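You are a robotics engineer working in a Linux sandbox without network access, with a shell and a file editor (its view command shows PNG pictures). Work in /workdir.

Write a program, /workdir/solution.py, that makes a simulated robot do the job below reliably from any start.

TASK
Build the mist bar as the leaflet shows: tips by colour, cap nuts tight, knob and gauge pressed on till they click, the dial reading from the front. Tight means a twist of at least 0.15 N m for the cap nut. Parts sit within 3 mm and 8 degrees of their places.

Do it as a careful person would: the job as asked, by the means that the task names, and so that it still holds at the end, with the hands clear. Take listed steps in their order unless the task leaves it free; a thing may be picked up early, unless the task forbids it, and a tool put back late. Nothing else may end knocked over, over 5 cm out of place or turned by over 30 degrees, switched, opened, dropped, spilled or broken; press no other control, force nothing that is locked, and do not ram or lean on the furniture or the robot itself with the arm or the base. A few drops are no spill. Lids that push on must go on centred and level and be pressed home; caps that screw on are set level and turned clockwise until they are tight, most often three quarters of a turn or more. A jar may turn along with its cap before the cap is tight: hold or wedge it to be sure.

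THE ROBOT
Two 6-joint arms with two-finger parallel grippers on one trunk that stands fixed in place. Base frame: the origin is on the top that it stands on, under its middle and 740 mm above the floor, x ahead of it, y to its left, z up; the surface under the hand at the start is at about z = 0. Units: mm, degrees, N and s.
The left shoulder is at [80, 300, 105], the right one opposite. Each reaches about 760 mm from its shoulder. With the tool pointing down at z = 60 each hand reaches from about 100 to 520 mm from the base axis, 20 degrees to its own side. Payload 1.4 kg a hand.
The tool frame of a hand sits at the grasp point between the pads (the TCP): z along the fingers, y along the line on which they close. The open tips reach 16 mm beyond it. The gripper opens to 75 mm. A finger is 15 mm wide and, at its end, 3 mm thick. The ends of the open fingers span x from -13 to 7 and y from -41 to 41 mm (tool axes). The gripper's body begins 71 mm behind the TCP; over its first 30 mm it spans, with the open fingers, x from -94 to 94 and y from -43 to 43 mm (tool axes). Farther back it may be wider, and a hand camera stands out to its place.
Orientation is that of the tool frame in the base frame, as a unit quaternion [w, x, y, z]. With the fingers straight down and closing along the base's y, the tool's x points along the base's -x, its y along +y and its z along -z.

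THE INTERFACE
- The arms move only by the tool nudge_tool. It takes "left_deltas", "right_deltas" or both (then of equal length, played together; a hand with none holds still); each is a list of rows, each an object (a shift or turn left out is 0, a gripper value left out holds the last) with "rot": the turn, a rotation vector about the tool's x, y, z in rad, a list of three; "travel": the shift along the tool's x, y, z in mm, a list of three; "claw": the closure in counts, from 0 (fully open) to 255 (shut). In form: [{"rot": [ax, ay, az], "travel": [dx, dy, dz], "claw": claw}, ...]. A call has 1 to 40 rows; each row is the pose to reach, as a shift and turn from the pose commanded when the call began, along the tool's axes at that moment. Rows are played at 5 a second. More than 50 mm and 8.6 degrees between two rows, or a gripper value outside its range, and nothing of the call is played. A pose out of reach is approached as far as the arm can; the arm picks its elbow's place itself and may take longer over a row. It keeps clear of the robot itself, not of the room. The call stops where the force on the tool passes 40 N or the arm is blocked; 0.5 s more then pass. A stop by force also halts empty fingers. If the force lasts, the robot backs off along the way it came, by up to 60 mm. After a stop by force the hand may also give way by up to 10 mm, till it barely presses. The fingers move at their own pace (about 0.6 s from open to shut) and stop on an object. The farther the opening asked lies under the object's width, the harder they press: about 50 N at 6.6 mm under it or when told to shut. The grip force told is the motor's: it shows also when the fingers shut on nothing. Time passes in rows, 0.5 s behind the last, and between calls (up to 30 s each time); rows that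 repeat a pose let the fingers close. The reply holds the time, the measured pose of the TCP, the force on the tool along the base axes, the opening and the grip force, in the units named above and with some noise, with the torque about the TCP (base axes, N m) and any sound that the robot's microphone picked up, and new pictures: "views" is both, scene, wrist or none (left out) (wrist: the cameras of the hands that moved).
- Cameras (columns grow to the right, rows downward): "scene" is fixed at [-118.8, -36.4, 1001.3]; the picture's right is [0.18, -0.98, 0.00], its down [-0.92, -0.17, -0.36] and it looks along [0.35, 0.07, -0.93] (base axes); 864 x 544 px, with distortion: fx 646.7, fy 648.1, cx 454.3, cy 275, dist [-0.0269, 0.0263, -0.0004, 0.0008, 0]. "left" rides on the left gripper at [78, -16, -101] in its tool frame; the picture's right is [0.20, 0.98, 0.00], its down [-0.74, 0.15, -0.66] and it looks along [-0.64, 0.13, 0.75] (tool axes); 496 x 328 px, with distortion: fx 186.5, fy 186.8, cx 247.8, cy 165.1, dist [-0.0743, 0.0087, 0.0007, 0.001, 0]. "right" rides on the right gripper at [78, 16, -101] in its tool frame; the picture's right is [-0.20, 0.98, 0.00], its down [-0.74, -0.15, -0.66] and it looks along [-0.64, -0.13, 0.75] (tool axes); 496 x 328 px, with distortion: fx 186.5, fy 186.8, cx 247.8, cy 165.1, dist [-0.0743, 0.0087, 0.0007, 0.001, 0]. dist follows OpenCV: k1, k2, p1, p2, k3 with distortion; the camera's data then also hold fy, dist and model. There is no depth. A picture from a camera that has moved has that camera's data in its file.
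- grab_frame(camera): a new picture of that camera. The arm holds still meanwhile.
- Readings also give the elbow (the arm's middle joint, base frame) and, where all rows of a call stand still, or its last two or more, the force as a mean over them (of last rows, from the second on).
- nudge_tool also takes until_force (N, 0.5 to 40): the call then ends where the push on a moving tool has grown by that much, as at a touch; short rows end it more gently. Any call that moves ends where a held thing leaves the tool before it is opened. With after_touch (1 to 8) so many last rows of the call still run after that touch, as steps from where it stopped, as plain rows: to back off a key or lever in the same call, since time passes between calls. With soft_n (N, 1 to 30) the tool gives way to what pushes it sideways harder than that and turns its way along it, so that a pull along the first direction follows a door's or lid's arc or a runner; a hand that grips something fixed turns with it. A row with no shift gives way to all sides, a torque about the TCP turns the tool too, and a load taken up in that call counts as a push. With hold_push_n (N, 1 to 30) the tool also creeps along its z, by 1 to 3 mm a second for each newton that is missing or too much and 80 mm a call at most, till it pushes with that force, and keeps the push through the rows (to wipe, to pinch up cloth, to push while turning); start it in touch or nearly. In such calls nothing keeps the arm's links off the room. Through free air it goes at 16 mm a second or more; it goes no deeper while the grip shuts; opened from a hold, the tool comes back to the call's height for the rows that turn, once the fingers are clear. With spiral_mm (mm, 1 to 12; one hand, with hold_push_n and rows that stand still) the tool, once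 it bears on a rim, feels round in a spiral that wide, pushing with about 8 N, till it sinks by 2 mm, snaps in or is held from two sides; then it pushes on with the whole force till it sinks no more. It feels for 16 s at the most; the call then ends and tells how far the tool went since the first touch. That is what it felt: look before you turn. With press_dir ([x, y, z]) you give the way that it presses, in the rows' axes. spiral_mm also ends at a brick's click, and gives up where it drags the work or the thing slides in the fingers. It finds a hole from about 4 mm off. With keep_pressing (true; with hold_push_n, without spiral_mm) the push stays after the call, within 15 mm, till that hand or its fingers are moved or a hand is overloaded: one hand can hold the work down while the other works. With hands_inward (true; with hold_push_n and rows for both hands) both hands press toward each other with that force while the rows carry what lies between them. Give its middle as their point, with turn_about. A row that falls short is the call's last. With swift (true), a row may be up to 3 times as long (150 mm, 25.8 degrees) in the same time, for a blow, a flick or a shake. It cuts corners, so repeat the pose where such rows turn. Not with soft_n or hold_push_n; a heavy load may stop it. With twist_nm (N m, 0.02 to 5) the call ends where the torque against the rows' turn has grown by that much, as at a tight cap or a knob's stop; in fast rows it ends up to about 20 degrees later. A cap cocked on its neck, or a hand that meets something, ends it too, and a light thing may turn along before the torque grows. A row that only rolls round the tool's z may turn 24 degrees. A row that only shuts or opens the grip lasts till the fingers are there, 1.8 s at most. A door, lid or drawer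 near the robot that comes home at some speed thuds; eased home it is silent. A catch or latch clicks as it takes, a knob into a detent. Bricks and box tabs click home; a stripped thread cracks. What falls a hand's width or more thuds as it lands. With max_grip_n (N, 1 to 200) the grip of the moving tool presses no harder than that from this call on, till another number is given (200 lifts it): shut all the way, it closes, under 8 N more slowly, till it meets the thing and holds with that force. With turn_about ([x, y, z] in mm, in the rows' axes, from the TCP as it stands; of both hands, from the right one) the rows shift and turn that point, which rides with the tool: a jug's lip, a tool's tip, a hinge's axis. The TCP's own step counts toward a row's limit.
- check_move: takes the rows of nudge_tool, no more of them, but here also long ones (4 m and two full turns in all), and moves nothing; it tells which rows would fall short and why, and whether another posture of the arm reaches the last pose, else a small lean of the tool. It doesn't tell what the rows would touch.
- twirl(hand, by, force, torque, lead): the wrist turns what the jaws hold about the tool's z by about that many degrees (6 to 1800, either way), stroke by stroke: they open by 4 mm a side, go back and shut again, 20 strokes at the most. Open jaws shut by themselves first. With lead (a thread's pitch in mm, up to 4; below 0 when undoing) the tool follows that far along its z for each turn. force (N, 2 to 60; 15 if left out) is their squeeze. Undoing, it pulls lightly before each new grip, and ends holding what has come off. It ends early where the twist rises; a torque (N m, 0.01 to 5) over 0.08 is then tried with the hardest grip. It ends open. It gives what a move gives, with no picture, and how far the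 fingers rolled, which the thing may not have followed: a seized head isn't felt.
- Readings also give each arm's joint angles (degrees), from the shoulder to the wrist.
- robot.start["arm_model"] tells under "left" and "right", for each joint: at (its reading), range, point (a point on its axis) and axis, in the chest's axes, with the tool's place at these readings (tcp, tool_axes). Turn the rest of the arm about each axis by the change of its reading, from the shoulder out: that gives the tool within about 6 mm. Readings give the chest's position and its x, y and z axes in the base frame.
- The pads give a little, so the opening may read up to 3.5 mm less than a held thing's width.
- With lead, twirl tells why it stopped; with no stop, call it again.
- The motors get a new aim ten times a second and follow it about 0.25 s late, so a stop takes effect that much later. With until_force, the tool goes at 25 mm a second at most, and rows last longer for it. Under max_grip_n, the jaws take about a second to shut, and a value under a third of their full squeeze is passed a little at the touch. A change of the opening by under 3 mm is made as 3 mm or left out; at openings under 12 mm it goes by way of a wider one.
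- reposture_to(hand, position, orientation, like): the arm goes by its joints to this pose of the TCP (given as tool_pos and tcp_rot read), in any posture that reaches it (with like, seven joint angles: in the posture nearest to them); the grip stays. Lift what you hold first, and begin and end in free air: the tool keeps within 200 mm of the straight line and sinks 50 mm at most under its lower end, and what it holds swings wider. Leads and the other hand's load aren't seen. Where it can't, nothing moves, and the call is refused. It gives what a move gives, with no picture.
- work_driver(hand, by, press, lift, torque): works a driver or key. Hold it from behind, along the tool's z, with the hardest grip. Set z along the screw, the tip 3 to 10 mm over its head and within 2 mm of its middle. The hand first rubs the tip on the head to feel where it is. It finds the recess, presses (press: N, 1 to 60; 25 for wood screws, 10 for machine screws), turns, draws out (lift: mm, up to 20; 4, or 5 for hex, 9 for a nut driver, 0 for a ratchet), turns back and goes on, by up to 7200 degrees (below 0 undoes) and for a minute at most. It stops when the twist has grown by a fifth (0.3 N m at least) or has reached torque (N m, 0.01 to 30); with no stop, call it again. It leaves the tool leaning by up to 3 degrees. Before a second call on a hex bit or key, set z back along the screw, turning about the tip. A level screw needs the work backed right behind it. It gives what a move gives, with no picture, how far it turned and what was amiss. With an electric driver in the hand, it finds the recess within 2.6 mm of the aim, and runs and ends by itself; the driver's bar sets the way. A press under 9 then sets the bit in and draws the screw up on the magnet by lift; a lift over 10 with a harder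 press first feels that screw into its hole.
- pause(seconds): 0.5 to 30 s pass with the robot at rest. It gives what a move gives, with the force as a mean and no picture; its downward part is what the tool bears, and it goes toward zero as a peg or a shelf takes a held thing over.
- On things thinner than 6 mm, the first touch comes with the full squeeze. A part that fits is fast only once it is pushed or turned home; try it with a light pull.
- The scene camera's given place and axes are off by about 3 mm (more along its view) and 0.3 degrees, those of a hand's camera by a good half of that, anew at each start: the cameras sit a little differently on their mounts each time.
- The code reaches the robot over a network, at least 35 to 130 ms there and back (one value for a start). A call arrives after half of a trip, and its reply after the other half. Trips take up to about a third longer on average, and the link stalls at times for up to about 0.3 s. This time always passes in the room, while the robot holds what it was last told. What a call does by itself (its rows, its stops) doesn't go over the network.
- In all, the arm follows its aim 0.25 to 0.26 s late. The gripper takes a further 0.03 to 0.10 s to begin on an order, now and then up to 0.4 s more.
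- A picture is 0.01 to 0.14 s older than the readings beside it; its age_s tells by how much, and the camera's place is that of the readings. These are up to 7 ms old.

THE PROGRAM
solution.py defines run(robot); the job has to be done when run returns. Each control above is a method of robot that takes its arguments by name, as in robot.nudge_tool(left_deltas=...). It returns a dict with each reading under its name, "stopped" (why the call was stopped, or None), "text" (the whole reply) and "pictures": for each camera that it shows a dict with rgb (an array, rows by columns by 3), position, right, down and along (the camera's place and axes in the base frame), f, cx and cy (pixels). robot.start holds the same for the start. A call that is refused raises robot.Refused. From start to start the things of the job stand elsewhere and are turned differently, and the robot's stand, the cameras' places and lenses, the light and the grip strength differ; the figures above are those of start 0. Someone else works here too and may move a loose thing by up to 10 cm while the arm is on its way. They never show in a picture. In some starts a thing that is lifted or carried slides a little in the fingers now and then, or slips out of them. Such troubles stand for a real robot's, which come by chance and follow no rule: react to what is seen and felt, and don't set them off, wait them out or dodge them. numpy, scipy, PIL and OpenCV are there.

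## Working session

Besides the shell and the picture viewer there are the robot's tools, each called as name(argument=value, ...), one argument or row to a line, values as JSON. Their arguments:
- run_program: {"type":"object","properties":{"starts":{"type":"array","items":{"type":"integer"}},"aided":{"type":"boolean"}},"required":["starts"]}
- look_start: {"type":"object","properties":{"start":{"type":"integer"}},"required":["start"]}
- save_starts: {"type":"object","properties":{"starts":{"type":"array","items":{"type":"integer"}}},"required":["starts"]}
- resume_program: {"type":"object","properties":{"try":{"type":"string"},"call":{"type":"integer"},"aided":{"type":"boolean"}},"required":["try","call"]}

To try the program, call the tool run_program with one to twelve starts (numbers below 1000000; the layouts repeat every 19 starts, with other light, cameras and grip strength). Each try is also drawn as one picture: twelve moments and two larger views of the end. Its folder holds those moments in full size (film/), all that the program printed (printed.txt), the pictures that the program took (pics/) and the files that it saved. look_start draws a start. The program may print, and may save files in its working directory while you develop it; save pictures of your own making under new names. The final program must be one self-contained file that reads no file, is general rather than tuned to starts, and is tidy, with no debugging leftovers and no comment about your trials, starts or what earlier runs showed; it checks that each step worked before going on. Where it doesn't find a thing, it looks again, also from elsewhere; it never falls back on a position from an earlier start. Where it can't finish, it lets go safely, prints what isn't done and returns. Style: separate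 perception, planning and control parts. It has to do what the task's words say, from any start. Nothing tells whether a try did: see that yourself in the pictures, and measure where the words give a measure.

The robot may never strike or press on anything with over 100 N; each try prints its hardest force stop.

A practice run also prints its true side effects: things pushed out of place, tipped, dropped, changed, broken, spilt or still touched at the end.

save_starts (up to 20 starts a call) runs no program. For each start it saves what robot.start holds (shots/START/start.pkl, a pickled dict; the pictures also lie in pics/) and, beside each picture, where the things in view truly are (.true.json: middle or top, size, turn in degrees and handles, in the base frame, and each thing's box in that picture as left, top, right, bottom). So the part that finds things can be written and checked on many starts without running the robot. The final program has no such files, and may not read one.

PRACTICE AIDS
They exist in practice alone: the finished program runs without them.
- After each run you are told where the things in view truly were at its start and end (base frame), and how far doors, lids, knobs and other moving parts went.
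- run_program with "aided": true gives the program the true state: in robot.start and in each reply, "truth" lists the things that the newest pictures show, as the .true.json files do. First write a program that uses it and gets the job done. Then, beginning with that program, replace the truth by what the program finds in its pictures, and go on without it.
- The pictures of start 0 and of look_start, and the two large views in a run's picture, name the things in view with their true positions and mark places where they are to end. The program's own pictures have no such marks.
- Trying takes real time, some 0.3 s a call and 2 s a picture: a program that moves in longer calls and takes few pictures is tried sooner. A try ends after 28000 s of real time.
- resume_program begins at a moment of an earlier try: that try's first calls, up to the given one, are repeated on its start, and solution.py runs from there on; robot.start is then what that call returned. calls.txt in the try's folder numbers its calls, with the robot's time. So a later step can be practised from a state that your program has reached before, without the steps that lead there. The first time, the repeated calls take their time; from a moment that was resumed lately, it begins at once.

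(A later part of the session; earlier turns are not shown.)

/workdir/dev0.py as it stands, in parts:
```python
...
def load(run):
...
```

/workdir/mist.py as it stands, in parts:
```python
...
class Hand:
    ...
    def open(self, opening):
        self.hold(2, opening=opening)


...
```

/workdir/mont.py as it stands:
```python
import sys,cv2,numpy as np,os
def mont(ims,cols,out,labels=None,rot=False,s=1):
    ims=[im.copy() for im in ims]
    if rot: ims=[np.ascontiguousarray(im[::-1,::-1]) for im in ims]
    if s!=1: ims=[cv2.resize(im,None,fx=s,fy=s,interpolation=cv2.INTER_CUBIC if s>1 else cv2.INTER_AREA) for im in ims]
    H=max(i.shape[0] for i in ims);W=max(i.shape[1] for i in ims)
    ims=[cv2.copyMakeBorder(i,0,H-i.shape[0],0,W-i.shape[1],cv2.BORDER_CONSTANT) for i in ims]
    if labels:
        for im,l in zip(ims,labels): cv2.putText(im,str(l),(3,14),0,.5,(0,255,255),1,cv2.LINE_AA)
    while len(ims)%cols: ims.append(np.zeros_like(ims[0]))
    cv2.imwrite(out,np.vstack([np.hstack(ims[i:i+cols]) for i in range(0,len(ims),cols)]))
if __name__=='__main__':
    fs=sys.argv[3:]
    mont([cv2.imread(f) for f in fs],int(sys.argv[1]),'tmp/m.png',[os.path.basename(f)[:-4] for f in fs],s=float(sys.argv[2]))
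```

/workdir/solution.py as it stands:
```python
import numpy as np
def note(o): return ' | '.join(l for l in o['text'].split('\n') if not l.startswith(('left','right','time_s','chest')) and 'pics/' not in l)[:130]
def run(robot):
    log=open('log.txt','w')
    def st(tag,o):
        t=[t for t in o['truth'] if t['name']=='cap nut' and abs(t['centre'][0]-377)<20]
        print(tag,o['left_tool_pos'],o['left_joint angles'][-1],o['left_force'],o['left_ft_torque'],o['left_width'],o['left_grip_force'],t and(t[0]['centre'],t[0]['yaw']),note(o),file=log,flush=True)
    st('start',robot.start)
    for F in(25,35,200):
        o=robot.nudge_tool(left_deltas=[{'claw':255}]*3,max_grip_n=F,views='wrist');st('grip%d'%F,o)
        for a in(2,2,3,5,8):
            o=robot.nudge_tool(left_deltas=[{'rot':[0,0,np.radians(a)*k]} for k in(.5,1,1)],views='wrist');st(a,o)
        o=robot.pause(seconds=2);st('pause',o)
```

```bash
cd /workdir && cat src/h* src/i* src/j*
```

```text
# =============================================================================
# Control: looking around, taking parts and putting them in
# =============================================================================

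# Where the left hand looks from, as x, y, z, yaw and tilt; the right hand mirrors them.
INNER_VIEWS = [(260, 300, 135, 0, 0), (230, 120, 135, 0, 0), (200, 150, 135, -100, 0), (200, 0, 130, -90, 0),
               (260, -10, 125, 35, 8)]
OUTER_VIEWS = [(320, 0, 120, -30, 10), (340, 110, 130, 0, 0), (340, 190, 130, -85, -8), (330, 330, 135, 15, 0),
               (320, 480, 130, 10, 10), (240, 490, 135, 70, 0), (170, 420, 125, 100, 0)]
VIEW_CHANGES = [(0, 0, 0, 0, 0), (-45, 35, -10, 30, 0), (30, -35, 0, -30, 10), (-70, -20, -10, -40, -10)]
PARKED = 230, 360, 140, 20, 0


def view_pose(hand, x, y, z, yaw, tilt):
    side = np.sign(hand.arm.base[1])
    return pose((x, side * y, z), pointing(side * rad(yaw), rad(tilt)))


class Worker:
    """Moves the two hands over the table, one at a time."""

    def __init__(self, robot):
        self.hands = [Hand(robot, side) for side in ("left", "right")]
        self.scene = Scene([hand.arm for hand in self.hands])
        self.planner = Planner(self.scene, [hand.arm for hand in self.hands])
        self.busy, self.view_changes = None, itertools.cycle(VIEW_CHANGES)

    def hand_of(self, arm):
        return next(hand for hand in self.hands if hand.arm is arm)

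    def travel(self, hand, tool, held=(), **options):
        """Takes the hand over the things on the table to above a pose, after parking the other hand."""
        other = next(each for each in self.hands if each is not hand)
        if self.busy is other:
            self.travel(other, view_pose(other, *PARKED))
        self.busy = hand
        if above(hand.tool, held)[2, 3] > hand.tool[2, 3] + 6:
            hand.glide(above(hand.tool, held), 100)
        solids = self.scene.solids() + arm_solids(other.arm, other.joints, other.opening)
        end = hand.arm.solve(above(tool, held))
        path = route(hand.arm, hand.joints, end, solids)
        hand.follow(path + hand.aim_for(end) - end, 200, **options)

    def views(self, hand, tools, opening=0):
        """Pictures from those of some tool poses that have room."""
        pictures = []
        for tool in tools:
            reached = hand.arm.tool(hand.arm.solve(tool))
            if room_around(hand.arm, reached[None], (0,), self.scene.solids())[0] > 15:
                self.travel(hand, tool, opening=opening, look=True)
                pictures.append(hand.look())
        return pictures

    def survey(self):
        """Looks over the whole table, calibrates the arms and finds the things. Tells whether the bar was found."""
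        scene, pictures = self.scene, [hand.look() for hand in self.hands]
        for hand in self.hands:
            tools = [view_pose(hand, *view) for view in INNER_VIEWS]
            pictures += self.views(hand, tools[:1], 75) + self.views(hand, tools[1:2], 20) + self.views(hand, tools[2:])
        if scene.calibrate(pictures):
            scene.leaflet = find_leaflet(top_view(pictures, 3, scene.robot_solids + scene.bar.solids()))
        for hand, order in zip(self.hands[::-1], (1, -1)):
            tools = [view_pose(hand, *view) for view in OUTER_VIEWS[::order]]
            pictures += self.views(hand, [tool for tool in tools if scene.bar is None or scene.on_table(tool[:3, 3], 50)])
        if not scene.calibrate(pictures):
            return False
        scene.find_fixtures(pictures)
        scene.find_parts(pictures)
        scene.refine_calibration(pictures)
        return True

    def look_again(self):
        """Forgets where the loose parts were and finds them anew, each time from other places."""
        scene, pictures = self.scene, []
        change = next(self.view_changes)
        for hand in sorted(self.hands, key=lambda hand: hand is not self.busy):
            tools = [view_pose(hand, *(view + change)) for view in np.array(INNER_VIEWS + OUTER_VIEWS)]
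            pictures += self.views(hand, [tool for tool in tools if scene.on_table(tool[:3, 3], 50)])
        scene.loose = []
        scene.find_fixtures(pictures)
        scene.find_parts(pictures)

    def park(self):
        if self.busy:
            self.travel(self.busy, view_pose(self.busy, *PARKED))


# =============================================================================
# Control: taking a part and putting it in its place
# =============================================================================

class Handler:
    """Carries out one move of one part."""

    HOVER = 2.5          # height over a rim from which the part is aimed
    PROBE = 5.0          # how far the aim goes under a rim; the soft arm turns that into about 3 N
    CAUGHT = 2.5         # depth under the rim that shows that the part has found its way in

    def __init__(self, worker, move):
        self.worker, self.scene, self.move = worker, worker.scene, move
        self.hand, self.kind, self.hold = worker.hand_of(move.arm), move.part.kind, None

    def track(self, tool, reach=6):
        """The grasp, following the part to where the hand's camera shows it."""
        part = self.move.part
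        seen = located(part, [self.hand.look()], self.scene.solids(without=part), reach)
        if seen.score < FAIR_SCORE:
            raise Trouble(f"the {self.kind.name} is not where it was")
        tool, part.pose = seen.pose @ inverse(part.pose) @ tool, seen.pose
        return tool

    def feel_floor(self, tool):
        """The grasp, corrected in height by touching what the part rests on, if the fingertips come that near to it."""
        hand, part = self.hand, self.move.part
        gap = apply(tool, FINGERTIP)[:, 2].min() - self.scene.floor_at(part.middle)
        room = room_around(hand.arm, raised(tool, 1 - gap)[None], (self.move.opening,), self.scene.solids(without=part))[0]
        if gap > 10 or room < 0.5:
            return tool
        hand.glide(raised(tool, 3 - gap), 40)
        hand.inch(hand.tool[:3, 3], (tool[2, 3] - gap - 7 - hand.tool[2, 3]) * Z_AXIS, SHOULDER, 4)
        error = np.clip(apply(hand.tool, FINGERTIP)[:, 2].min() - self.scene.floor_at(part.middle), -4, 4)
        trace('  floor', round(gap, 1), 'err %.1f' % error, hand.reply[hand.side + '_force'])  #DEV
        part.pose = raised(part.pose, error)
        return raised(tool, error)

    def take(self):
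        hand, part, grip = self.hand, self.move.part, self.kind.grip
        self.worker.travel(hand, self.move.grasp, opening=self.move.opening, look=True)
        tool = self.track(self.move.grasp)
        hand.glide(raised(tool, 22), 100, look=True)
        tool = self.feel_floor(self.track(tool))
        for attempt in range(6):
            miss = tool[:3, 3] - hand.tool[:3, 3]
            if attempt and norm(miss[:2]) < 1.2 and abs(miss[2]) < 0.7:
                break
            if norm(miss) > 4:
                hand.glide(tool, look=True)
            else:
                hand.inch(hand.tool[:3, 3], miss, SHOULDER + WRIST, look=True)
            tool = self.track(tool, 4)
        trace('  take tries', attempt, 'miss', miss)  #DEV
        hand.close(grip.force)
        if abs(hand.opening - grip.width + 1) > 3.5:
            hand.open(self.move.opening)
            raise Trouble(f"the fingers did not close on the {self.kind.name}")
        self.hold = Hold(hand.look(), located(part, [hand.look()], self.scene.solids(without=part), 4))
        trace('  closed %.1f' % hand.opening, 'mid', apply(self.hold.grip, self.kind.shape.middle), truth(self.kind, part.middle))  #DEV
        self.scene.loose.remove(part)
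        hand.glide(raised(hand.tool, 30), 60, look=True)
        frame = self.held_pose()
        if part.keyed:
            self.hold.grip = self.hold.grip @ flat_pose(0, 0, needle_turn([(hand.look(), frame)]))

    def carry(self, goal):
        """Brings the part to a little above a pose."""
        self.worker.travel(self.hand, self.tool_for(goal), [self.hold.corners()], look=True)
        self.held_pose()
        self.hand.glide(raised(self.tool_for(goal), 10), 80, look=True)

    def put_down(self, goal):
        """Sets the part on the table."""
        hand = self.hand
        self.carry(goal)
        self.held_pose()
        hand.glide(raised(self.tool_for(goal), 3), 40)
        hand.inch(hand.tool[:3, 3], (self.tool_for(goal)[2, 3] - 5 - hand.tool[2, 3]) * Z_AXIS, SHOULDER, 4)
        point = apply(hand.tool @ self.hold.grip, self.kind.shape.middle)
        self.let_go()
        part = self.scene.examine(self.kind, point, [hand.look()])
        trace('  put down', round(part.score, 2), part.axis, truth(self.kind, part.middle))  #DEV
        if part.score < FAIR_SCORE:
            raise Trouble(f"the {self.kind.name} did not stay where it was put")
        self.scene.add_loose(part, [hand.look()])

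    def held_pose(self):
        """The part's pose in the newest picture."""
        hand = self.hand
        frame = self.hold.seen_in(hand.look(), self.scene.solids()) if hand.opening > self.kind.grip.width / 3 else None
        if frame is None:
            raise Trouble(f"the {self.kind.name} has slipped out of the fingers")
        return frame

    def tool_for(self, goal):
        """The tool's pose, near the planned one, that brings the part as it is held now to a pose."""
        rotation = self.move.release[:3, :3]
        rotation = turn_onto(rotation @ self.hold.grip[:3, 2], goal[:3, 2]) @ rotation
        if self.move.part.keyed:
            rotation = goal[:3, :3] @ self.hold.grip[:3, :3].T
        return pose(goal[:3, 3] - rotation @ self.hold.grip[:3, 3], rotation)

    def miss(self, port):
        """The part's foot, and the way from there to the middle of the rim, as the newest picture shows them."""
        frame = self.held_pose()
        mouth = self.scene.mouth(self.hand.look(), port, [(self.kind.shape, frame)])
        self.shown = frame, mouth  #DEV
        return frame[:3, 3], mouth + self.kind.fit.entry * Z_AXIS - frame[:3, 3]

    def level_axes(self):
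        """Level directions along and across the camera's line of sight."""
        across = unit(self.hand.tool[:3, 1] * (1, 1, 0))
        return np.array([np.cross(across, Z_AXIS), across])

    def touch_down(self, port, aside, tolerance=0.45):
        """Aims at the rim's middle, or `aside` it, and lowers the part till it rests. Tells how deep it has come."""
        hand = self.hand
        for attempt in range(8):
            foot, miss = self.miss(port)
            falling = hand.slopes(foot)[SHOULDER[0]]
            across = (miss + aside @ self.level_axes() - falling * miss[2] / falling[2]) * (1, 1, 0)
            hovering = abs(miss[2] + self.HOVER) < 1.2
            if hovering and norm(across) < tolerance * (1 + attempt / 6) or attempt == 7:
                break
            if hovering and norm(across) < 2.5:
                hand.inch(foot, across, WRIST, look=True)
            else:
                hand.inch(foot, across + (miss[2] + self.HOVER) * Z_AXIS, SHOULDER + WRIST, look=True)
        trace('   hover', attempt, local(hand, miss), 'lean %.0f' % deg(angle_between(self.shown[0][:3, 2], Z_AXIS)), truth(self.kind, apply(self.shown[0], self.kind.shape.middle) - self.shown[1] + self.scene.port(port)[:3, 3] * (1, 1, 0), hand))  #DEV
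        hand.inch(foot, (miss[2] - self.PROBE - 2 * (not self.hold.height_known)) * Z_AXIS, SHOULDER, 3, look=True)
        return self.miss(port)[1][2]

    def back_off(self, port):
        """Lifts the part off the rim on which it stands, after noting how high it sits in the fingers."""
        foot, miss = self.miss(port)
        self.hold.stands_at(self.hand.look(), self.held_pose(), foot[2] + miss[2])
        trace('   rim z %.1f' % miss[2], 'then', local(self.hand, self.miss(port)[1]), truth(self.kind, apply(self.shown[0], self.kind.shape.middle) - self.shown[1] + self.scene.port(port)[:3, 3] * (1, 1, 0), self.hand))  #DEV
        self.hand.inch(foot, self.HOVER * Z_AXIS, SHOULDER, look=True)

    def engage(self, port):
        """Gets the part started in or on its place."""
        hand = self.hand
        self.carry(raised(self.scene.port(port), self.kind.fit.entry - PORT_TOP))
        hand.glide(shifted(hand.tool, self.miss(port)[1] + 5 * Z_AXIS), 40, look=True)
        search = HoleSearch()
        for _ in range(20):
            if not self.hold.height_known:
                self.touch_down(port, np.array([0, 4.0]), 1.0)
                self.back_off(port)
            depth = self.touch_down(port, search.next_place())
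            if 0.7 < depth < self.CAUGHT + 1:
                hand.wiggle(look=True)
                depth = self.miss(port)[1][2]
            trace('  peck', local(hand, self.miss(port)[1]), hand.reply[hand.side + '_force'], shot(self, port))  #DEV
            if depth > self.CAUGHT:
                return
            search.rule_out(self.level_axes() @ -self.miss(port)[1])
            if depth < 0.7:
                self.back_off(port)
            else:
                hand.inch(hand.tool[:3, 3], (depth + self.HOVER) * Z_AXIS, SHOULDER, look=True)
        raise Trouble(f"the {self.kind.name} does not go in")

    def sink(self, port):
        """Lowers the engaged part as far as the fingers allow."""
        hand, fit = self.hand, self.kind.fit
        for attempt in range(3):
            short = fit.entry - fit.release - self.miss(port)[1][2]
            if short < 1:
                break
            hand.glide(raised(hand.tool, -short - 2), 15, look=True)
            if attempt:
                hand.wiggle(look=True)
        trace('  sunk', attempt, local(hand, self.miss(port)[1]), 'tips %.1f' % apply(hand.tool, FINGERTIP)[:, 2].min(), truth(self.kind, apply(self.shown[0], self.kind.shape.middle), hand))  #DEV

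    def snap_home(self, port):
        """Presses the engaged part till it clicks."""
        self.hand.glide(raised(self.hand.tool, self.miss(port)[1][2] + self.kind.fit.seat - self.kind.fit.entry), 15)
        for force in (5, 10, 15, 19, 23, 27, 30):
            if self.hand.press(force):
                trace('  snapped', force)  #DEV
                return
        raise Trouble(f"the {self.kind.name} does not click")

    def screw_on(self, port):
        """Lowers the cap nut over the tip and turns it, stroke by stroke, till it is tight."""
        hand, fit = self.hand, self.kind.fit
        self.carry(raised(self.scene.port(port), 70 - PORT_TOP))
        for height in (28, 12, 3):
            hand.glide(shifted(hand.tool, self.miss(port)[1] + height * Z_AXIS), 40, look=True)
        foot, miss = self.miss(port)
        axis = pose(foot + miss + (fit.release - fit.entry) * Z_AXIS)
        start = inverse(axis) @ shifted(hand.tool, axis[:3, 3] - foot)
        stroke = hand.arm.solve(np.array([axis @ flat_pose(0, 0, angle) @ start for angle in STROKE]))
        pushing = stroke + [hand.arm.lead_for(joints, -2 * Z_AXIS) for joints in stroke]
        hand.follow(pushing[:1], 15)
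        for number in range(30):
            hand.follow(pushing, look=True)
            trace('  stroke', number, hand.tool[:3, 3], yt(hand.tool), hand.reply[hand.side + '_force'], hand.reply[hand.side + '_ft_torque'], truth(self.kind, axis[:3, 3] + 12 * Z_AXIS, hand), yaw_of(self.kind, axis[:3, 3]), heard(hand))  #DEV
            if hand.twist > 0.25:
                return
            hand.ease()
            hand.open(self.kind.grip.width + 9)
            hand.follow(stroke[::-1])
            hand.close(15)
        raise Trouble("the cap nut does not get tight")

    def install(self, port):
        """Puts the part in or on a port in the way that its kind takes."""
        if self.kind is NUT:
            self.screw_on(port)
        else:
            self.engage(port)
            (self.snap_home if self.kind in (KNOB, GAUGE) else self.sink)(port)
        self.let_go()

    def give_up(self):
        """Frees the hand after a trouble: what it still holds goes back onto the table."""
        hand = self.hand
        hand.ease()
        if self.hold and hand.opening > self.kind.grip.width / 3:
            for spot in self.worker.planner.free_spots(self.move.part, [hand.arm], 1):
                self.move.release = hand.arm.tool(hand.arm.solve(pose(spot + 20 * Z_AXIS, hand.tool[:3, :3])))
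                return self.put_down(flat_pose(*spot[:2], 0))
        self.let_go()

    def let_go(self):
        self.hand.ease()
        self.hand.open(self.kind.grip.width + 8)
        self.hand.glide(raised(self.hand.tool, 24), 60, look=True)
        self.hold = None


# =============================================================================
# The job
# =============================================================================

MOVES_PER_STEP = 10


def leaflet_steps(patch_colours):
    """The steps in the leaflet's order, each a kind of part and its port."""
    tips = [TIPS[colour] for colour in patch_colours]
    nozzles = [step for kinds in ([STRAINER] * 3, [SEAL] * 3, tips, [NUT] * 3) for step in zip(kinds, NOZZLE_PORTS)]
    return nozzles + [(SPOOL, VALVE_PORT), (KNOB, VALVE_PORT), (GAUGE, GAUGE_PORT)]


def is_home(worker, hand, kind, port):
    """Looks whether a part sits home on its port. One that sits too high there is noted as loose."""
    scene = worker.scene
    part = scene.seen_on(port, kind, hand.look())
    trace('  home?', part and round(part.pose[2, 3] - kind.fit.seat, 1), truth(kind, apply(scene.seat_of(kind, port), kind.shape.middle), hand), yaw_of(kind, scene.port(port)[:3, 3]))  #DEV
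    snap(hand, [(kind.shape, scene.seat_of(kind, port))], scene.port(port)[:3, 3] + (0, 0, 10), 'home')  #DEV
    return True  #DEV


def do_step(worker, kind, port):
    """Brings one part to its port, finding it anew after any trouble. Tells whether that worked."""
    scene = worker.scene
    seat = scene.seat_of(kind, port)
    for _ in range(MOVES_PER_STEP):
        move = worker.planner.next_move(kind, seat)
        if move is None:
            trace('no move', kind.name, [(p.middle, p.axis) for p in scene.loose if p.kind is kind])  #DEV
            worker.look_again()
            continue
        handler = Handler(worker, move)
        trace(kind.name, port, handler.hand.side, yt(move.grasp), yt(move.release), 'cost %.1f' % move.cost, move.part.middle, '->', move.goal[:3, 3], 'call', calls())  #DEV
        try:
            handler.take()
            if flat_distance(move.goal[:3, 3], seat[:3, 3]) > 1:
                handler.put_down(move.goal)
                continue
            handler.install(port)
            if is_home(worker, handler.hand, kind, port):
                scene.stacks[port].append(Part(kind, seat))
                return True
        except Trouble as trouble:
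            print(trouble)
            trace('TROUBLE', trouble, calls())  #DEV
            with contextlib.suppress(Trouble):
                handler.give_up()
        worker.look_again()
    return False


def run(robot):
    worker = Worker(robot)
    if not worker.survey():
        print("Not done: the bar was not found.")
        return
    blocked = set()
    for kind, port in leaflet_steps(worker.scene.patch_colours):
        if port in blocked or not do_step(worker, kind, port):
            blocked.add(port)
            print(f"Not done: the {kind.name} on port {port + 1} from the left.")
    worker.park()
```

View /workdir/start0/pics/000_scene.png

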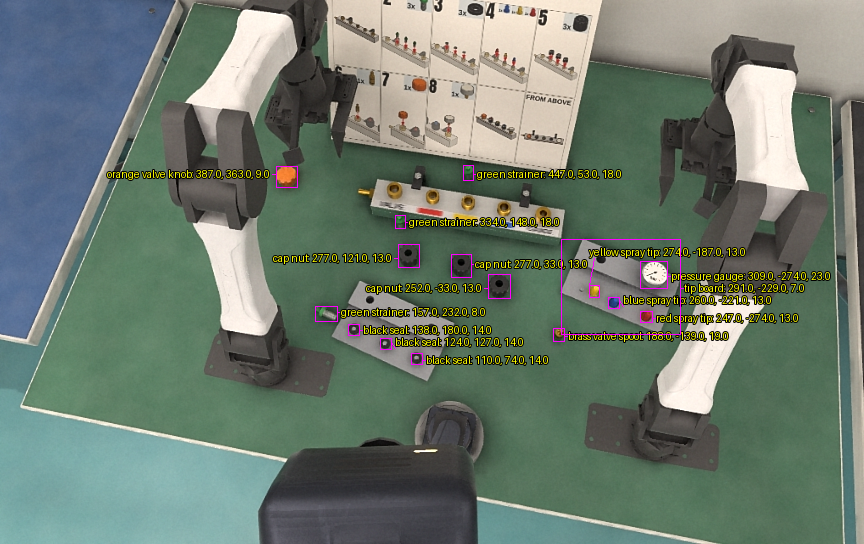

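```bash
cd /workdir && ls runs | tail -30; ls runs/021_start0 | head -20; head -150 runs/021_start0/log.txt | cut -c1-170
```

```text
009_start1
009_start2
009_start3
009_start4
009_start5
009_start6
009_start7
009_start8
009_start9
010_start10
010_start11
010_start12
010_start13
010_start14
010_start15
010_start16
010_start17
010_start18
011_start2
012_start2
013_start2
014_start2
015_start2
016_start2
017_start2
018_start2
019_start2
020_start2
021_start0
022_start0
calls.txt
film
film.png
log.pkl
log.txt
pics
printed.txt
shots.png
solution.py
strainer 1 left -60/10 -30/10 cost 2.1 [446.75  53.71  17.4 ] -> [376.4  100.95  26.  ] call 27
  take tries 1 miss [ 0.02  0.24 -0.11]
  closed 15.9 mid [ 0.3   0.26 17.8 ] T(1.5 -3.1 0.6) t2 z0-37
   hover 3 (0.7 -4.2 -1.4) lean 1 T(1.0 -1.6 0.2) t3 z48-85
   rim z -0.4 then (0.2 -4.3 0.0) T(0.4 -1.8 0.6) t3 z47-85
   hover 4 (0.4 -0.0 -1.5) lean 0 T(-0.5 -2.0 1.1) t2 z49-86
  peck (0.0 0.0 5.7) [1.4, -0.9, -0.7]
  sunk 1 (0.2 0.2 15.9) tips 51.7 T(0.7 -0.1 0.7) t2 z32-69
   seen_on [(0, 0.53, 0.84, np.float64(-1.0)), (4, 0.51, 0.82, np.float64(-5.5)), (9, 0.18, 0.6, np.float64(-3.0)), (15, 0.01, 0.32, np.float64(-3.4))]
  home? -1.0 T(0.0 -1.4 0.6) t0 z26-62 yaw 91
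strainer 2 left 0/20 -45/20 cost 8.0 [333.15 149.03  17.4 ] -> [376.43  40.95  26.  ] call 51
  take tries 1 miss [-0.05 -0.2  -0.35]
  closed 16.2 mid [ 1.21 -0.98 17.3 ] T(1.0 -0.6 0.6) t4 z0-37
   hover 1 (0.5 -3.5 -3.0) lean 1 T(-0.1 -1.0 0.6) t3 z51-88
   rim z -0.1 then (0.4 -5.5 0.1) T(-0.1 -3.0 0.7) t3 z48-85
   hover 5 (0.2 -0.3 -2.9) lean 2 T(0.1 -1.6 0.7) t4 z51-88
  peck (0.0 -0.9 4.8) [-0.9, 1.6, -0.1]
  sunk 1 (-1.2 -2.1 14.8) tips 50.8 T(0.7 -1.7 2.1) t4 z33-70
   seen_on [(0, 0.46, 0.86, np.float64(-0.4)), (4, 0.42, 0.79, np.float64(-5.1)), (9, 0.06, 0.51, np.float64(-3.8)), (15, -0.02, 0.22, np.float64(-3.6))]
  home? -0.4 T(0.4 -1.4 0.6) t0 z26-62 yaw -59
strainer 3 left 75/-39 -75/44 cost 1.6 [154.99 233.91   7.75] -> [160. -48.   0.] call 74
  floor 3.7 err 4.0 [1.3, 2.2, 10.5]
  take tries 3 miss [ 0.25 -0.42 -0.05]
  closed 15.9 mid [ 4.77 -0.04 17.89] T(-0.3 -0.9 -3.8) t83 z-5-21
  put down 1.47 [0. 0. 1.] T(-0.1 4.1 0.6) t0 z0-36
strainer 3 right 75/0 120/0 cost 1.8 [163.07 -57.11  17.4 ] -> [376.47 -19.05  26.  ] call 94
  take tries 1 miss [ 0.31 -0.3   0.57]
  closed 15.9 mid [-1.22 -0.43 15.04] T(0.6 -1.9 0.6) t1 z0-36
   hover 2 (0.7 -3.7 -1.6) lean 1 T(-1.7 1.1 3.0) t1 z52-88
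   rim z 2.4 then (2.1 -5.4 0.2) T(-0.6 1.1 0.8) t2 z48-84
   hover 2 (-0.3 0.7 -2.2) lean 1 T(0.1 1.6 0.4) t0 z50-87
  peck (0.0 -0.4 5.0) [1.6, 0.3, 0.3]
  sunk 1 (-0.0 0.0 14.6) tips 48.2 T(-0.3 1.8 1.5) t0 z34-70
   seen_on [(0, 0.59, 0.8, np.float64(-0.6)), (4, 0.58, 0.76, np.float64(-5.2)), (9, 0.16, 0.63, np.float64(-6.2)), (15, -0.04, 0.37, np.float64(-3.8))]
  home? -0.6 T(-0.7 1.3 0.6) t0 z26-62 yaw -53
seal 1 left -75/0 15/0 cost 1.1 [108.88  75.1   13.85] -> [376.4  100.95  53.  ] call 116
  floor 8.2 err 3.9 [0.4, 1.8, 7.1]
  take tries 2 miss [ 0.17 -0.48 -0.2 ]
  closed 15.6 mid [-1.07  0.34 13.65] T(0.9 -2.2 -2.7) t5 z12-18
   hover 1 (0.1 -3.6 -1.8) lean 2 T(-1.1 -1.4 0.3) t5 z63-69
   rim z -0.3 then (0.7 -4.2 -0.0) T(-1.4 -1.7 1.1) t5 z61-68
   hover 5 (0.1 -0.4 -1.6) lean 1 T(-0.9 -1.5 1.5) t4 z64-69
  peck (0.5 -0.9 4.9) [-1.8, -0.2, -0.9]
  sunk 1 (0.2 -0.7 8.9) tips 53.1 T(-1.0 -1.0 1.8) t4 z53-58
   seen_on [(0, 0.67, 0.54, np.float64(-1.3)), (4, 0.58, 0.49, np.float64(-5.0)), (9, 0.35, 0.4, np.float64(-5.4)), (15, -0.05, 0.11, np.float64(-3.3))]
  home? -1.3 T(-2.0 -0.8 0.1) t0 z53-57 yaw -15
seal 2 right 60/10 45/10 cost 1.9 [137.19 181.67  13.85] -> [376.43  40.95  53.  ] call 145
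  floor 8.2 err 4.0 [-0.3, -10.4, -3.0]
  take tries 5 miss [  0.7    1.68 -38.99]
TROUBLE the fingers did not close on the seal 160
seal 2 left 0/10 -45/10 cost 2.3 [137.08 181.58  13.85] -> [376.43  40.95  53.  ] call 189
  floor 8.2 err 3.1 [0.9, 1.3, 7.3]
  take tries 2 miss [ 0.87 -0.82 -0.66]
  closed 15.3 mid [-2.3  -0.52 15.58] T(2.6 -0.8 -2.9) t0 z12-16
   hover 3 (0.0 -4.8 -3.2) lean 1 T(1.1 -1.2 -1.0) t2 z64-68
   rim z -0.9 then (0.7 -4.8 -0.0) T(0.4 -1.2 0.1) t1 z62-66
   hover 1 (-0.2 -0.5 -3.4) lean 1 T(0.2 -1.9 -0.3) t1 z65-70
  peck (0.9 0.3 3.7) [-5.9, 4.7, -2.8]
  sunk 1 (1.0 0.4 8.9) tips 55.0 T(0.8 -0.2 0.5) t0 z53-57
   seen_on [(0, 0.68, 0.46, np.float64(-1.7)), (4, 0.57, 0.4, np.float64(-5.0)), (9, 0.22, 0.21, np.float64(-3.4)), (15, -0.02, -0.0, np.float64(3.0))]
  home? -1.7 T(-0.3 -2.1 0.1) t0 z53-57 yaw -157
seal 3 right 30/0 120/0 cost 2.2 [122.96 128.57  13.85] -> [376.47 -19.05  53.  ] call 212
  floor 8.2 err 2.3 [-0.5, 2.1, 5.1]
  take tries 4 miss [-0.06  0.63  0.62]
  closed 16.2 mid [-0.48 -0.01 13.1 ] T(2.5 -2.1 -1.1) t3 z12-18
   hover 3 (0.7 -4.4 -2.3) lean 4 T(-1.4 2.4 0.9) t7 z64-70
   rim z -0.2 then (2.5 -5.2 0.0) T(-1.0 1.4 1.2) t7 z62-68
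   hover 7 (2.1 -1.6 0.1) lean 4 T(-1.2 1.4 1.2) t7 z62-68
  peck (2.8 -1.7 0.5) [-3.0, -2.2, 2.4]
   rim z 0.5 then (3.1 -1.8 0.0) T(-1.1 1.7 1.2) t8 z61-68
   hover 7 (1.3 -1.5 -2.1) lean 6 T(-0.7 1.9 1.0) t7 z63-70
  peck (2.9 -2.3 -0.0) [0.0, -0.1, 3.4]
   rim z -0.0 then (2.9 -2.3 -0.0) T(-0.0 1.6 1.2) t8 z61-68
   hover 5 (-0.2 0.1 -2.8) lean 6 T(-1.5 0.7 1.3) t8 z64-71
  peck (-0.3 -0.0 7.5) [-1.1, -1.4, 0.0]
  sunk 0 (-0.3 -0.0 7.5) tips 54.2 T(0.7 1.4 1.0) t9 z54-61
   seen_on [(0, 0.82, 0.61, np.float64(-1.7)), (4, 0.76, 0.55, np.float64(-5.7)), (9, 0.4, 0.51, np.float64(-7.7)), (15, 0.18, 0.21, np.float64(-6.1))]
  home? -1.7 T(-0.6 1.3 0.1) t0 z53-57 yaw -12
red tip 1 right 45/20 60/20 cost 9.3 [ 245.69 -274.09   12.9 ] -> [376.4  100.95  57.  ] call 261
  floor 7.0 err 2.3 [-3.1, -2.3, 5.2]
  take tries 5 miss [-0.2   3.21 -2.11]
  closed 9.9 mid [-2.11  0.14 18.34] T(2.9 -1.6 -1.2) t4 z4-24
   hover 7 (2.8 -5.0 -1.5) lean 17 T(-2.5 0.6 4.0) t3 z67-86
   rim z 3.3 then (7.4 -4.9 -0.1) T(1.1 0.3 0.4) t3 z62-81
   hover 7 (1.2 0.2 -1.5) lean 18 T(1.1 0.3 1.1) t1 z63-82
  peck (1.1 -0.1 4.9) [5.4, 7.5, 3.3]
  sunk 0 (1.1 -0.1 4.9) tips 66.1 T(0.8 0.8 0.5) t2 z57-76
   seen_on [(0, 0.41, 0.97, np.float64(-1.1)), (4, 0.28, 0.88, np.float64(-4.7)), (9, -0.05, 0.56, np.float64(-3.5)), (15, -0.04, 0.27, np.float64(-3.1))]
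  home? -1.1 T(-2.8 0.4 0.1) t0 z57-75 yaw -91
yellow tip 2 right 45/10 45/10 cost 3.5 [ 272.46 -186.35   12.9 ] -> [376.43  40.95  57.  ] call 298
  floor 7.0 err 1.6 [-2.3, -1.1, 5.7]
  take tries 5 miss [-1.74  2.58 -0.92]
  closed 9.9 mid [-1.28  1.06 15.23] T(4.3 -2.5 -1.5) t1 z4-23
   hover 7 (2.0 -2.7 -0.3) lean 2 T(-1.0 -0.2 -0.2) t1 z62-81
   rim z 0.0 then (1.9 -2.4 -0.0) T(-1.3 -0.0 0.1) t1 z62-80
   hover 7 (0.3 0.5 -1.4) lean 3 T(-1.4 -0.1 -0.3) t1 z63-82
  peck (1.0 0.1 4.8) [-7.0, -8.7, -2.2]
  sunk 0 (1.0 0.1 4.8) tips 64.8 T(-1.6 -0.3 0.6) t2 z57-76
   seen_on [(0, 0.59, 0.9, np.float64(-0.9)), (4, 0.57, 0.87, np.float64(-4.6)), (9, 0.15, 0.6, np.float64(-3.4)), (15, 0.01, 0.35, np.float64(-3.2))]
  home? -0.9 T(-2.1 -1.0 0.1) t0 z57-75 yaw 90
blue tip 3 right 15/10 45/10 cost 5.5 [ 258.92 -220.26   12.9 ] -> [376.47 -19.05  57.  ] call 335
  floor 7.0 err 4.0 [-2.7, -2.5, 6.6]
  take tries 5 miss [-0.21  3.42 -0.47]
  closed 9.9 mid [ 0.9   0.59 14.56] T(3.8 -2.2 -2.9) t5 z4-24
   hover 7 (0.0 -1.8 -1.9) lean 1 T(-0.1 -0.8 -1.8) t4 z62-81
   rim z -2.2 then (-1.7 -1.4 0.0) T(-1.9 -0.4 0.1) t3 z62-81
   hover 7 (1.3 1.4 0.7) lean 3 T(-2.0 -0.5 0.8) t1 z62-80
  peck (2.3 1.5 0.4) [1.3, 1.4, 3.6]
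   rim z 0.4 then (2.5 1.4 0.0) T(-1.5 -1.2 0.2) t1 z62-80
   hover 7 (2.0 0.6 0.8) lean 3 T(-2.1 -0.5 -0.1) t1 z61-79
  peck (3.1 -0.3 6.5) [7.0, 7.3, 3.4]
  sunk 0 (3.1 -0.3 6.5) tips 67.3 T(-1.1 -0.1 1.8) t1 z57-75
   seen_on [(0, 0.6, 0.95, np.float64(-0.9)), (4, 0.57, 0.92, np.float64(-4.5)), (9, 0.22, 0.7, np.float64(-4.6)), (15, 0.1, 0.43, np.float64(-5.6))]
  home? -0.9 T(-2.2 -0.9 0.1) t0 z57-75 yaw -62
cap nut 1 left -60/0 0/0 cost 0.6 [250.66 -32.35  12.35] -> [376.4  100.95  37.5 ] call 381
  take tries 2 miss [ 0.39 -0.52  0.48]
  closed 30.9 mid [-0.74  0.39 13.22] T(1.3 0.1 0.6) t0 z0-25
  stroke 0 [375.84  99.88  65.88] -89/0 [1.8, -0.4, 1.5] [-0.1, -0.05, 0.07] T(-0.3 0.5 2.2) t0 z43-68 yaw 61 
  stroke 1 [375.85 102.39  64.85] -89/-1 [1.1, 2.3, 2.1] [-0.07, 0.11, 0.01] T(-0.3 0.5 2.2) t0 z42-67 yaw -29 
  stroke 2 [375.94 102.09  65.34] -89/-1 [2.3, -0.3, 2.3] [0.01, 0.23, 0.04] T(-0.3 0.5 2.2) t0 z42-67 yaw -118 
  stroke 3 [375.87 102.17  66.95] -89/-1 [1.4, -0.4, 2.8] [-0.04, -0.06, 0.02] T(-0.3 0.5 1.2) t0 z42-67 yaw 154 
  stroke 4 [375.95 101.68  64.75] -89/-1 [1.8, 0.2, 1.5] [-0.08, -0.07, 0.05] T(-0.3 0.5 1.2) t0 z41-66 yaw 66 
  stroke 5 [375.85 102.48  66.03] -89/-1 [1.6, 0.0, 2.3] [-0.04, -0.11, 0.05] T(-0.3 0.5 0.2) t0 z41-66 yaw -22 
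  stroke 6 [375.65 102.58  65.71] -89/-1 [0.1, 2.0, 0.0] [-0.02, -0.11, 0.0] T(-0.3 0.5 0.2) t0 z41-66 yaw -110 
  stroke 7 [375.85 102.28  65.4 ] -89/-1 [2.2, -0.6, 1.3] [-0.06, 0.07, 0.07] T(-0.3 0.5 0.2) t0 z40-65 yaw 162 
  stroke 8 [375.76 103.08  65.32] -89/-1 [0.4, 0.4, 1.2] [-0.09, -0.09, 0.05] T(-0.3 0.5 -0.8) t0 z40-65 yaw 75 
  stroke 9 [375.74 102.69  64.43] -89/-1 [2.8, -0.8, 1.7] [0.07, 0.06, 0.02] T(-0.3 0.5 -0.8) t0 z40-65 yaw -15 
  stroke 10 [375.75 102.78  65.33] -89/-1 [2.8, -0.9, 2.4] [-0.06, 0.14, 0.01] T(-0.3 0.5 -0.8) t0 z39-64 yaw -104 
  stroke 11 [375.95 102.39  65.05] -89/-1 [1.7, -0.6, 1.9] [0.03, 0.17, 0.01] T(-0.3 0.5 -1.8) t0 z39-64 yaw 166 
  stroke 12 [375.78 103.74  65.97] -88/-1 [3.5, -1.5, 4.8] [-0.02, 0.05, 0.21] T(-0.3 0.5 -1.8) t0 z38-63 yaw 83 
  stroke 13 [375.87 103.14  65.05] -87/-1 [-0.1, 1.7, 0.7] [-0.1, -0.15, 0.18] T(-0.3 0.5 -1.8) t0 z38-63 yaw 81 
  stroke 14 [375.68 104.64  64.72] -88/-1 [2.0, -0.4, 1.5] [-0.03, 0.03, 0.17] T(-0.3 0.5 -1.8) t0 z38-63 yaw 80 
  stroke 15 [376.06 101.97  64.76] -88/0 [2.6, -0.1, 0.1] [-0.05, 0.06, 0.13] T(-0.3 0.5 -1.8) t0 z38-63 yaw 79 
  stroke 16 [375.75 100.47  65.19] -89/0 [1.5, -0.7, 1.4] [0.01, 0.14, 0.16] T(-0.3 0.5 -1.8) t0 z38-63 yaw 77 
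  stroke 17 [375.85 102.57  65.24] -88/-1 [1.7, 0.3, 1.8] [-0.05, 0.23, 0.15] T(-0.3 0.5 -1.8) t0 z38-63 yaw 76 
  stroke 18 [375.93  99.08  64.81] -89/0 [2.7, -1.7, 2.2] [-0.05, 0.24, 0.15] T(-0.3 0.5 -1.8) t0 z38-63 yaw 75 
  stroke 19 [375.94  99.09  65.01] -89/0 [2.3, -0.6, 2.5] [-0.06, 0.05, 0.04] T(-0.3 0.5 -1.8) t0 z38-63 yaw 75 
  stroke 20 [375.65 102.88  65.01] -89/-1 [1.0, -0.7, 2.4] [0.0, -0.1, 0.13] T(-0.3 0.5 -1.8) t0 z38-63 yaw 74 
  stroke 21 [375.75  99.68  65.83] -89/0 [2.6, -2.0, 1.9] [-0.06, 0.02, 0.09] T(-0.3 0.5 -1.8) t0 z38-63 yaw 73 
  stroke 22 [375.94  99.78  65.1 ] -89/0 [1.5, -0.8, 2.9] [-0.04, -0.02, 0.06] T(-0.3 0.5 -1.8) t0 z38-63 yaw 72 
  stroke 23 [375.4  119.84  67.37] -88/-4 [3.2, 3.2, 2.0] [-0.06, 0.08, 0.08] T(-0.3 0.5 -1.8) t0 z38-63 yaw 71 
  stroke 24 [375.75 102.87  64.54] -89/-1 [0.0, 2.1, 0.3] [-0.09, -0.04, 0.09] T(-0.3 0.5 -1.8) t0 z38-63 yaw 71 
  stroke 25 [375.86 100.27  65.11] -88/0 [0.6, -0.2, 2.0] [0.01, -0.21, 0.13] T(-0.3 0.5 -1.8) t0 z38-63 yaw 70 
  stroke 26 [375.63 100.28  65.57] -89/0 [1.0, -0.6, 2.3] [-0.05, -0.09, 0.06] T(-0.3 0.5 -1.8) t0 z38-63 yaw 70 
  stroke 27 [375.66 103.76  65.01] -88/-1 [-0.7, 1.4, -0.4] [-0.1, -0.02, 0.1] T(-0.3 0.5 -1.8) t0 z38-63 yaw 69 
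  stroke 28 [375.85  97.58  66.3 ] -89/1 [2.1, -0.9, 2.0] [-0.05, 0.11, 0.14] T(-0.3 0.5 -1.8) t0 z38-63 yaw 69 
  stroke 29 [375.55 104.77  64.63] -88/-1 [-2.1, 3.6, -0.1] [-0.11, 0.04, 0.16] T(-0.3 0.5 -1.8) t0 z38-63 yaw 69 
TROUBLE the cap nut does not get tight 545
cap nut 1 left -45/0 0/0 cost 0.6 [276.87  34.02  12.35] -> [376.4  100.95  37.5 ] call 571
  take tries 1 miss [ 0.57 -0.25 -0.08]
```

```bash
cd /workdir && stat -c '%y %n' runs/009_start*/log.pkl runs/021_start0/solution.py runs/021_start0/log.pkl runs/021_start0/film.png | cut -c12-20,36-; cat > x1.py <<'E'
from devkit import *
log=pickle.load(open('runs/021_start0/log.pkl','rb'))
for i in range(146,160):
    n,k,o=log[i];print(i,n,k,o['right_tool_pos'],o['right_joint angles'],o['right_force'],'|',o['text'][:0])
print(log[149][2]['text'][:1500])
print(log[151][2]['text'][:700])
E
OMP_NUM_THREADS=1 python x1.py; sed -n 1,5p runs/021_start0/calls.txt | cut -c1-200; sed -n '380,382p;544,546p' runs/021_start0/calls.txt | cut -c1-200; free -m; df -h /workdir | tail -1
```

```text
23:31:50. runs/009_start0/log.pkl
23:31:44. runs/009_start1/log.pkl
23:31:46. runs/009_start2/log.pkl
23:31:51. runs/009_start3/log.pkl
23:31:45. runs/009_start4/log.pkl
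23:31:44. runs/009_start5/log.pkl
23:31:38. runs/009_start6/log.pkl
23:31:39. runs/009_start7/log.pkl
23:31:38. runs/009_start8/log.pkl
23:31:40. runs/009_start9/log.pkl
02:02:40. runs/021_start0/solution.py
02:45:32. runs/021_start0/log.pkl
00:00:00. runs/021_start0/film.png
146 nudge_tool {'views': 'none', 'hand': 'left'} [232.3, -368.2, 139.0] [-21.1, -14.0, 0.0, 113.0, 75.9, 90.4, -0.4] [0.7, 0.4, -0.6] | 
147 nudge_tool {'views': 'none', 'hand': 'right'} [133.1, 194.1, 109.6] [81.1, 56.2, 0.0, 24.1, 83.4, 94.2, 22.5] [0.4, -1.2, 0.3] | 
148 nudge_tool {'views': 'wrist', 'hand': 'right'} [120.9, 199.2, 109.5] [82.5, 57.7, 0.0, 21.3, 84.2, 94.3, 22.7] [1.4, -2.1, -0.5] | 
149 nudge_tool {'views': 'wrist', 'hand': 'right'} [118.7, 201.0, 69.9] [82.8, 53.9, 0.0, 37.7, 73.1, 94.4, 22.9] [1.6, 9.2, 2.3] | 
150 nudge_tool {'views': 'none', 'hand': 'right'} [119.4, 199.1, 53.6] [82.7, 53.1, 0.0, 42.9, 69.4, 94.3, 23.1] [0.1, 2.7, 0.6] | 
151 nudge_tool {'views': 'none', 'hand': 'right'} [117.5, 191.7, 50.9] [82.7, 56.1, 0.0, 37.9, 74.7, 94.3, 23.1] [-0.3, -10.4, -3.0] | 
152 nudge_tool {'views': 'wrist', 'hand': 'right'} [120.6, 200.1, 71.6] [82.6, 53.8, 0.0, 37.7, 73.2, 94.5, 22.9] [-0.2, 1.3, 0.7] | 
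153 nudge_tool {'views': 'wrist', 'hand': 'right'} [119.1, 198.0, 69.7] [82.7, 52.8, 0.0, 39.8, 72.3, 94.4, 22.9] [0.8, 4.4, 0.6] | 
154 nudge_tool {'views': 'wrist', 'hand': 'right'} [118.7, 198.0, 67.7] [82.8, 52.8, 0.0, 40.3, 71.9, 94.4, 22.9] [0.5, 7.8, 2.4] | 
155 nudge_tool {'views': 'wrist', 'hand': 'right'} [118.2, 197.8, 72.4] [82.8, 53.4, 0.0, 38.1, 73.6, 94.3, 23.0] [0.0, 0.2, 0.5] | 
156 nudge_tool {'views': 'wrist', 'hand': 'right'} [117.1, 197.9, 76.4] [82.9, 52.8, 0.0, 38.4, 73.5, 94.1, 23.0] [0.4, 2.5, 0.4] | 
157 nudge_tool {'views': 'wrist', 'hand': 'right'} [117.3, 198.2, 74.7] [82.9, 53.1, 0.0, 38.1, 73.6, 94.2, 23.0] [0.3, 0.9, 0.0] | 
158 nudge_tool {'views': 'wrist', 'max_grip_n': 14, 'hand': 'right'} [118.0, 198.1, 73.7] [82.8, 53.2, 0.0, 38.1, 73.6, 94.4, 23.4] [0.0, 0.0, 0.2] | 
159 nudge_tool {'views': 'none', 'hand': 'right'} [117.6, 198.7, 75.7] [82.9, 53.5, 0.0, 37.3, 74.1, 94.4, 23.4] [-0.6, -3.0, -1.5] | 
time_s: 297.5
left_tool_pos: [227.7, 359.3, 140.3]
left_tcp_rot: [-0.008, -0.154, 0.988, 0.024]
left_force: [1.3, 0.7, 0.4]
left_ft_torque: [0.01, -0.01, -0.03]
left_width: 24.6
left_grip_force: 0.2
left_joint angles: [-16.9, -10.4, 0.0, 110.7, 80.3, 92.9, 0.7]
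left_elbow: [32.9, 291.9, 365.3]
right_tool_pos: [118.7, 201.0, 69.9]
right_tcp_rot: [0.11, -0.491, 0.86, 0.083]
right_force: [1.6, 9.2, 2.3]
right_ft_torque: [-0.06, 0.02, 0.03]
right_width: 30.9
right_grip_force: 0.0
right_joint angles: [82.8, 53.9, 0.0, 37.7, 73.1, 94.4, 22.9]
right_elbow: [89.0, -68.1, 260.0]
right hand out of reach, approached as far as the arm can: row 4 (row 4: the arm would meet the robot's body; short by 6.0 mm and 0.0 degrees)
right joints allow a turn about the tool's z of: [0.0, 0.0]
chest position: [-0.1, -0.1, 105.0]
chest axes: [[1.0, 0.0, 0.0], [0.0, 1.0, 0.0], [0.0, 0.0, 1.0]]
time_s: 300.4
left_tool_pos: [227.7, 359.2, 140.3]
left_tcp_rot: [-0.008, -0.154, 0.988, 0.024]
left_force: [1.0, -0.1, 0.2]
left_ft_torque: [0.01, -0.04, 0.0]
left_width: 24.6
left_grip_force: 0.1
left_joint angles: [-16.9, -10.4, 0.0, 110.7, 80.3, 92.9, 0.7]
left_elbow: [32.9, 291.9, 365.3]
right_tool_pos: [117.5, 191.7, 50.9]
right_tcp_rot: [0.088, -0.492, 0.865, 0.056]
right_force: [-0.3, -10.4, -3.0]
right_ft_torque: [0.1, 0.07, 0.06]
right_width: 30.9
right_grip_force: 0.2
right_joint angles: [82.7, 56.1, 0.0, 37.9, 74.7, 94.3, 23.1]
right_elbow: [89.7, -63.0, 251.9]
right joints allow a turn about the tool's z of: [90.0, 0.0]
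chest position: [-0.1, -0.1, 105.0]
chest axes: [[1.0, 0.0,
1 2.0 s nudge_tool
2 4.2 s nudge_tool
3 8.4 s nudge_tool
4 10.4 s nudge_tool
5 15.0 s nudge_tool
380 658.9 s nudge_tool
381 663.5 s nudge_tool
382 667.1 s nudge_tool
544 1020.2 s nudge_tool
545 1021.0 s nudge_tool
546 1023.4 s nudge_tool
               total        used        free      shared  buff/cache   available
Mem:            3984         555        2734          13         925        3429
Swap:              0           0           0
/dev/vda        252G  5.0G   77G   7% /
```

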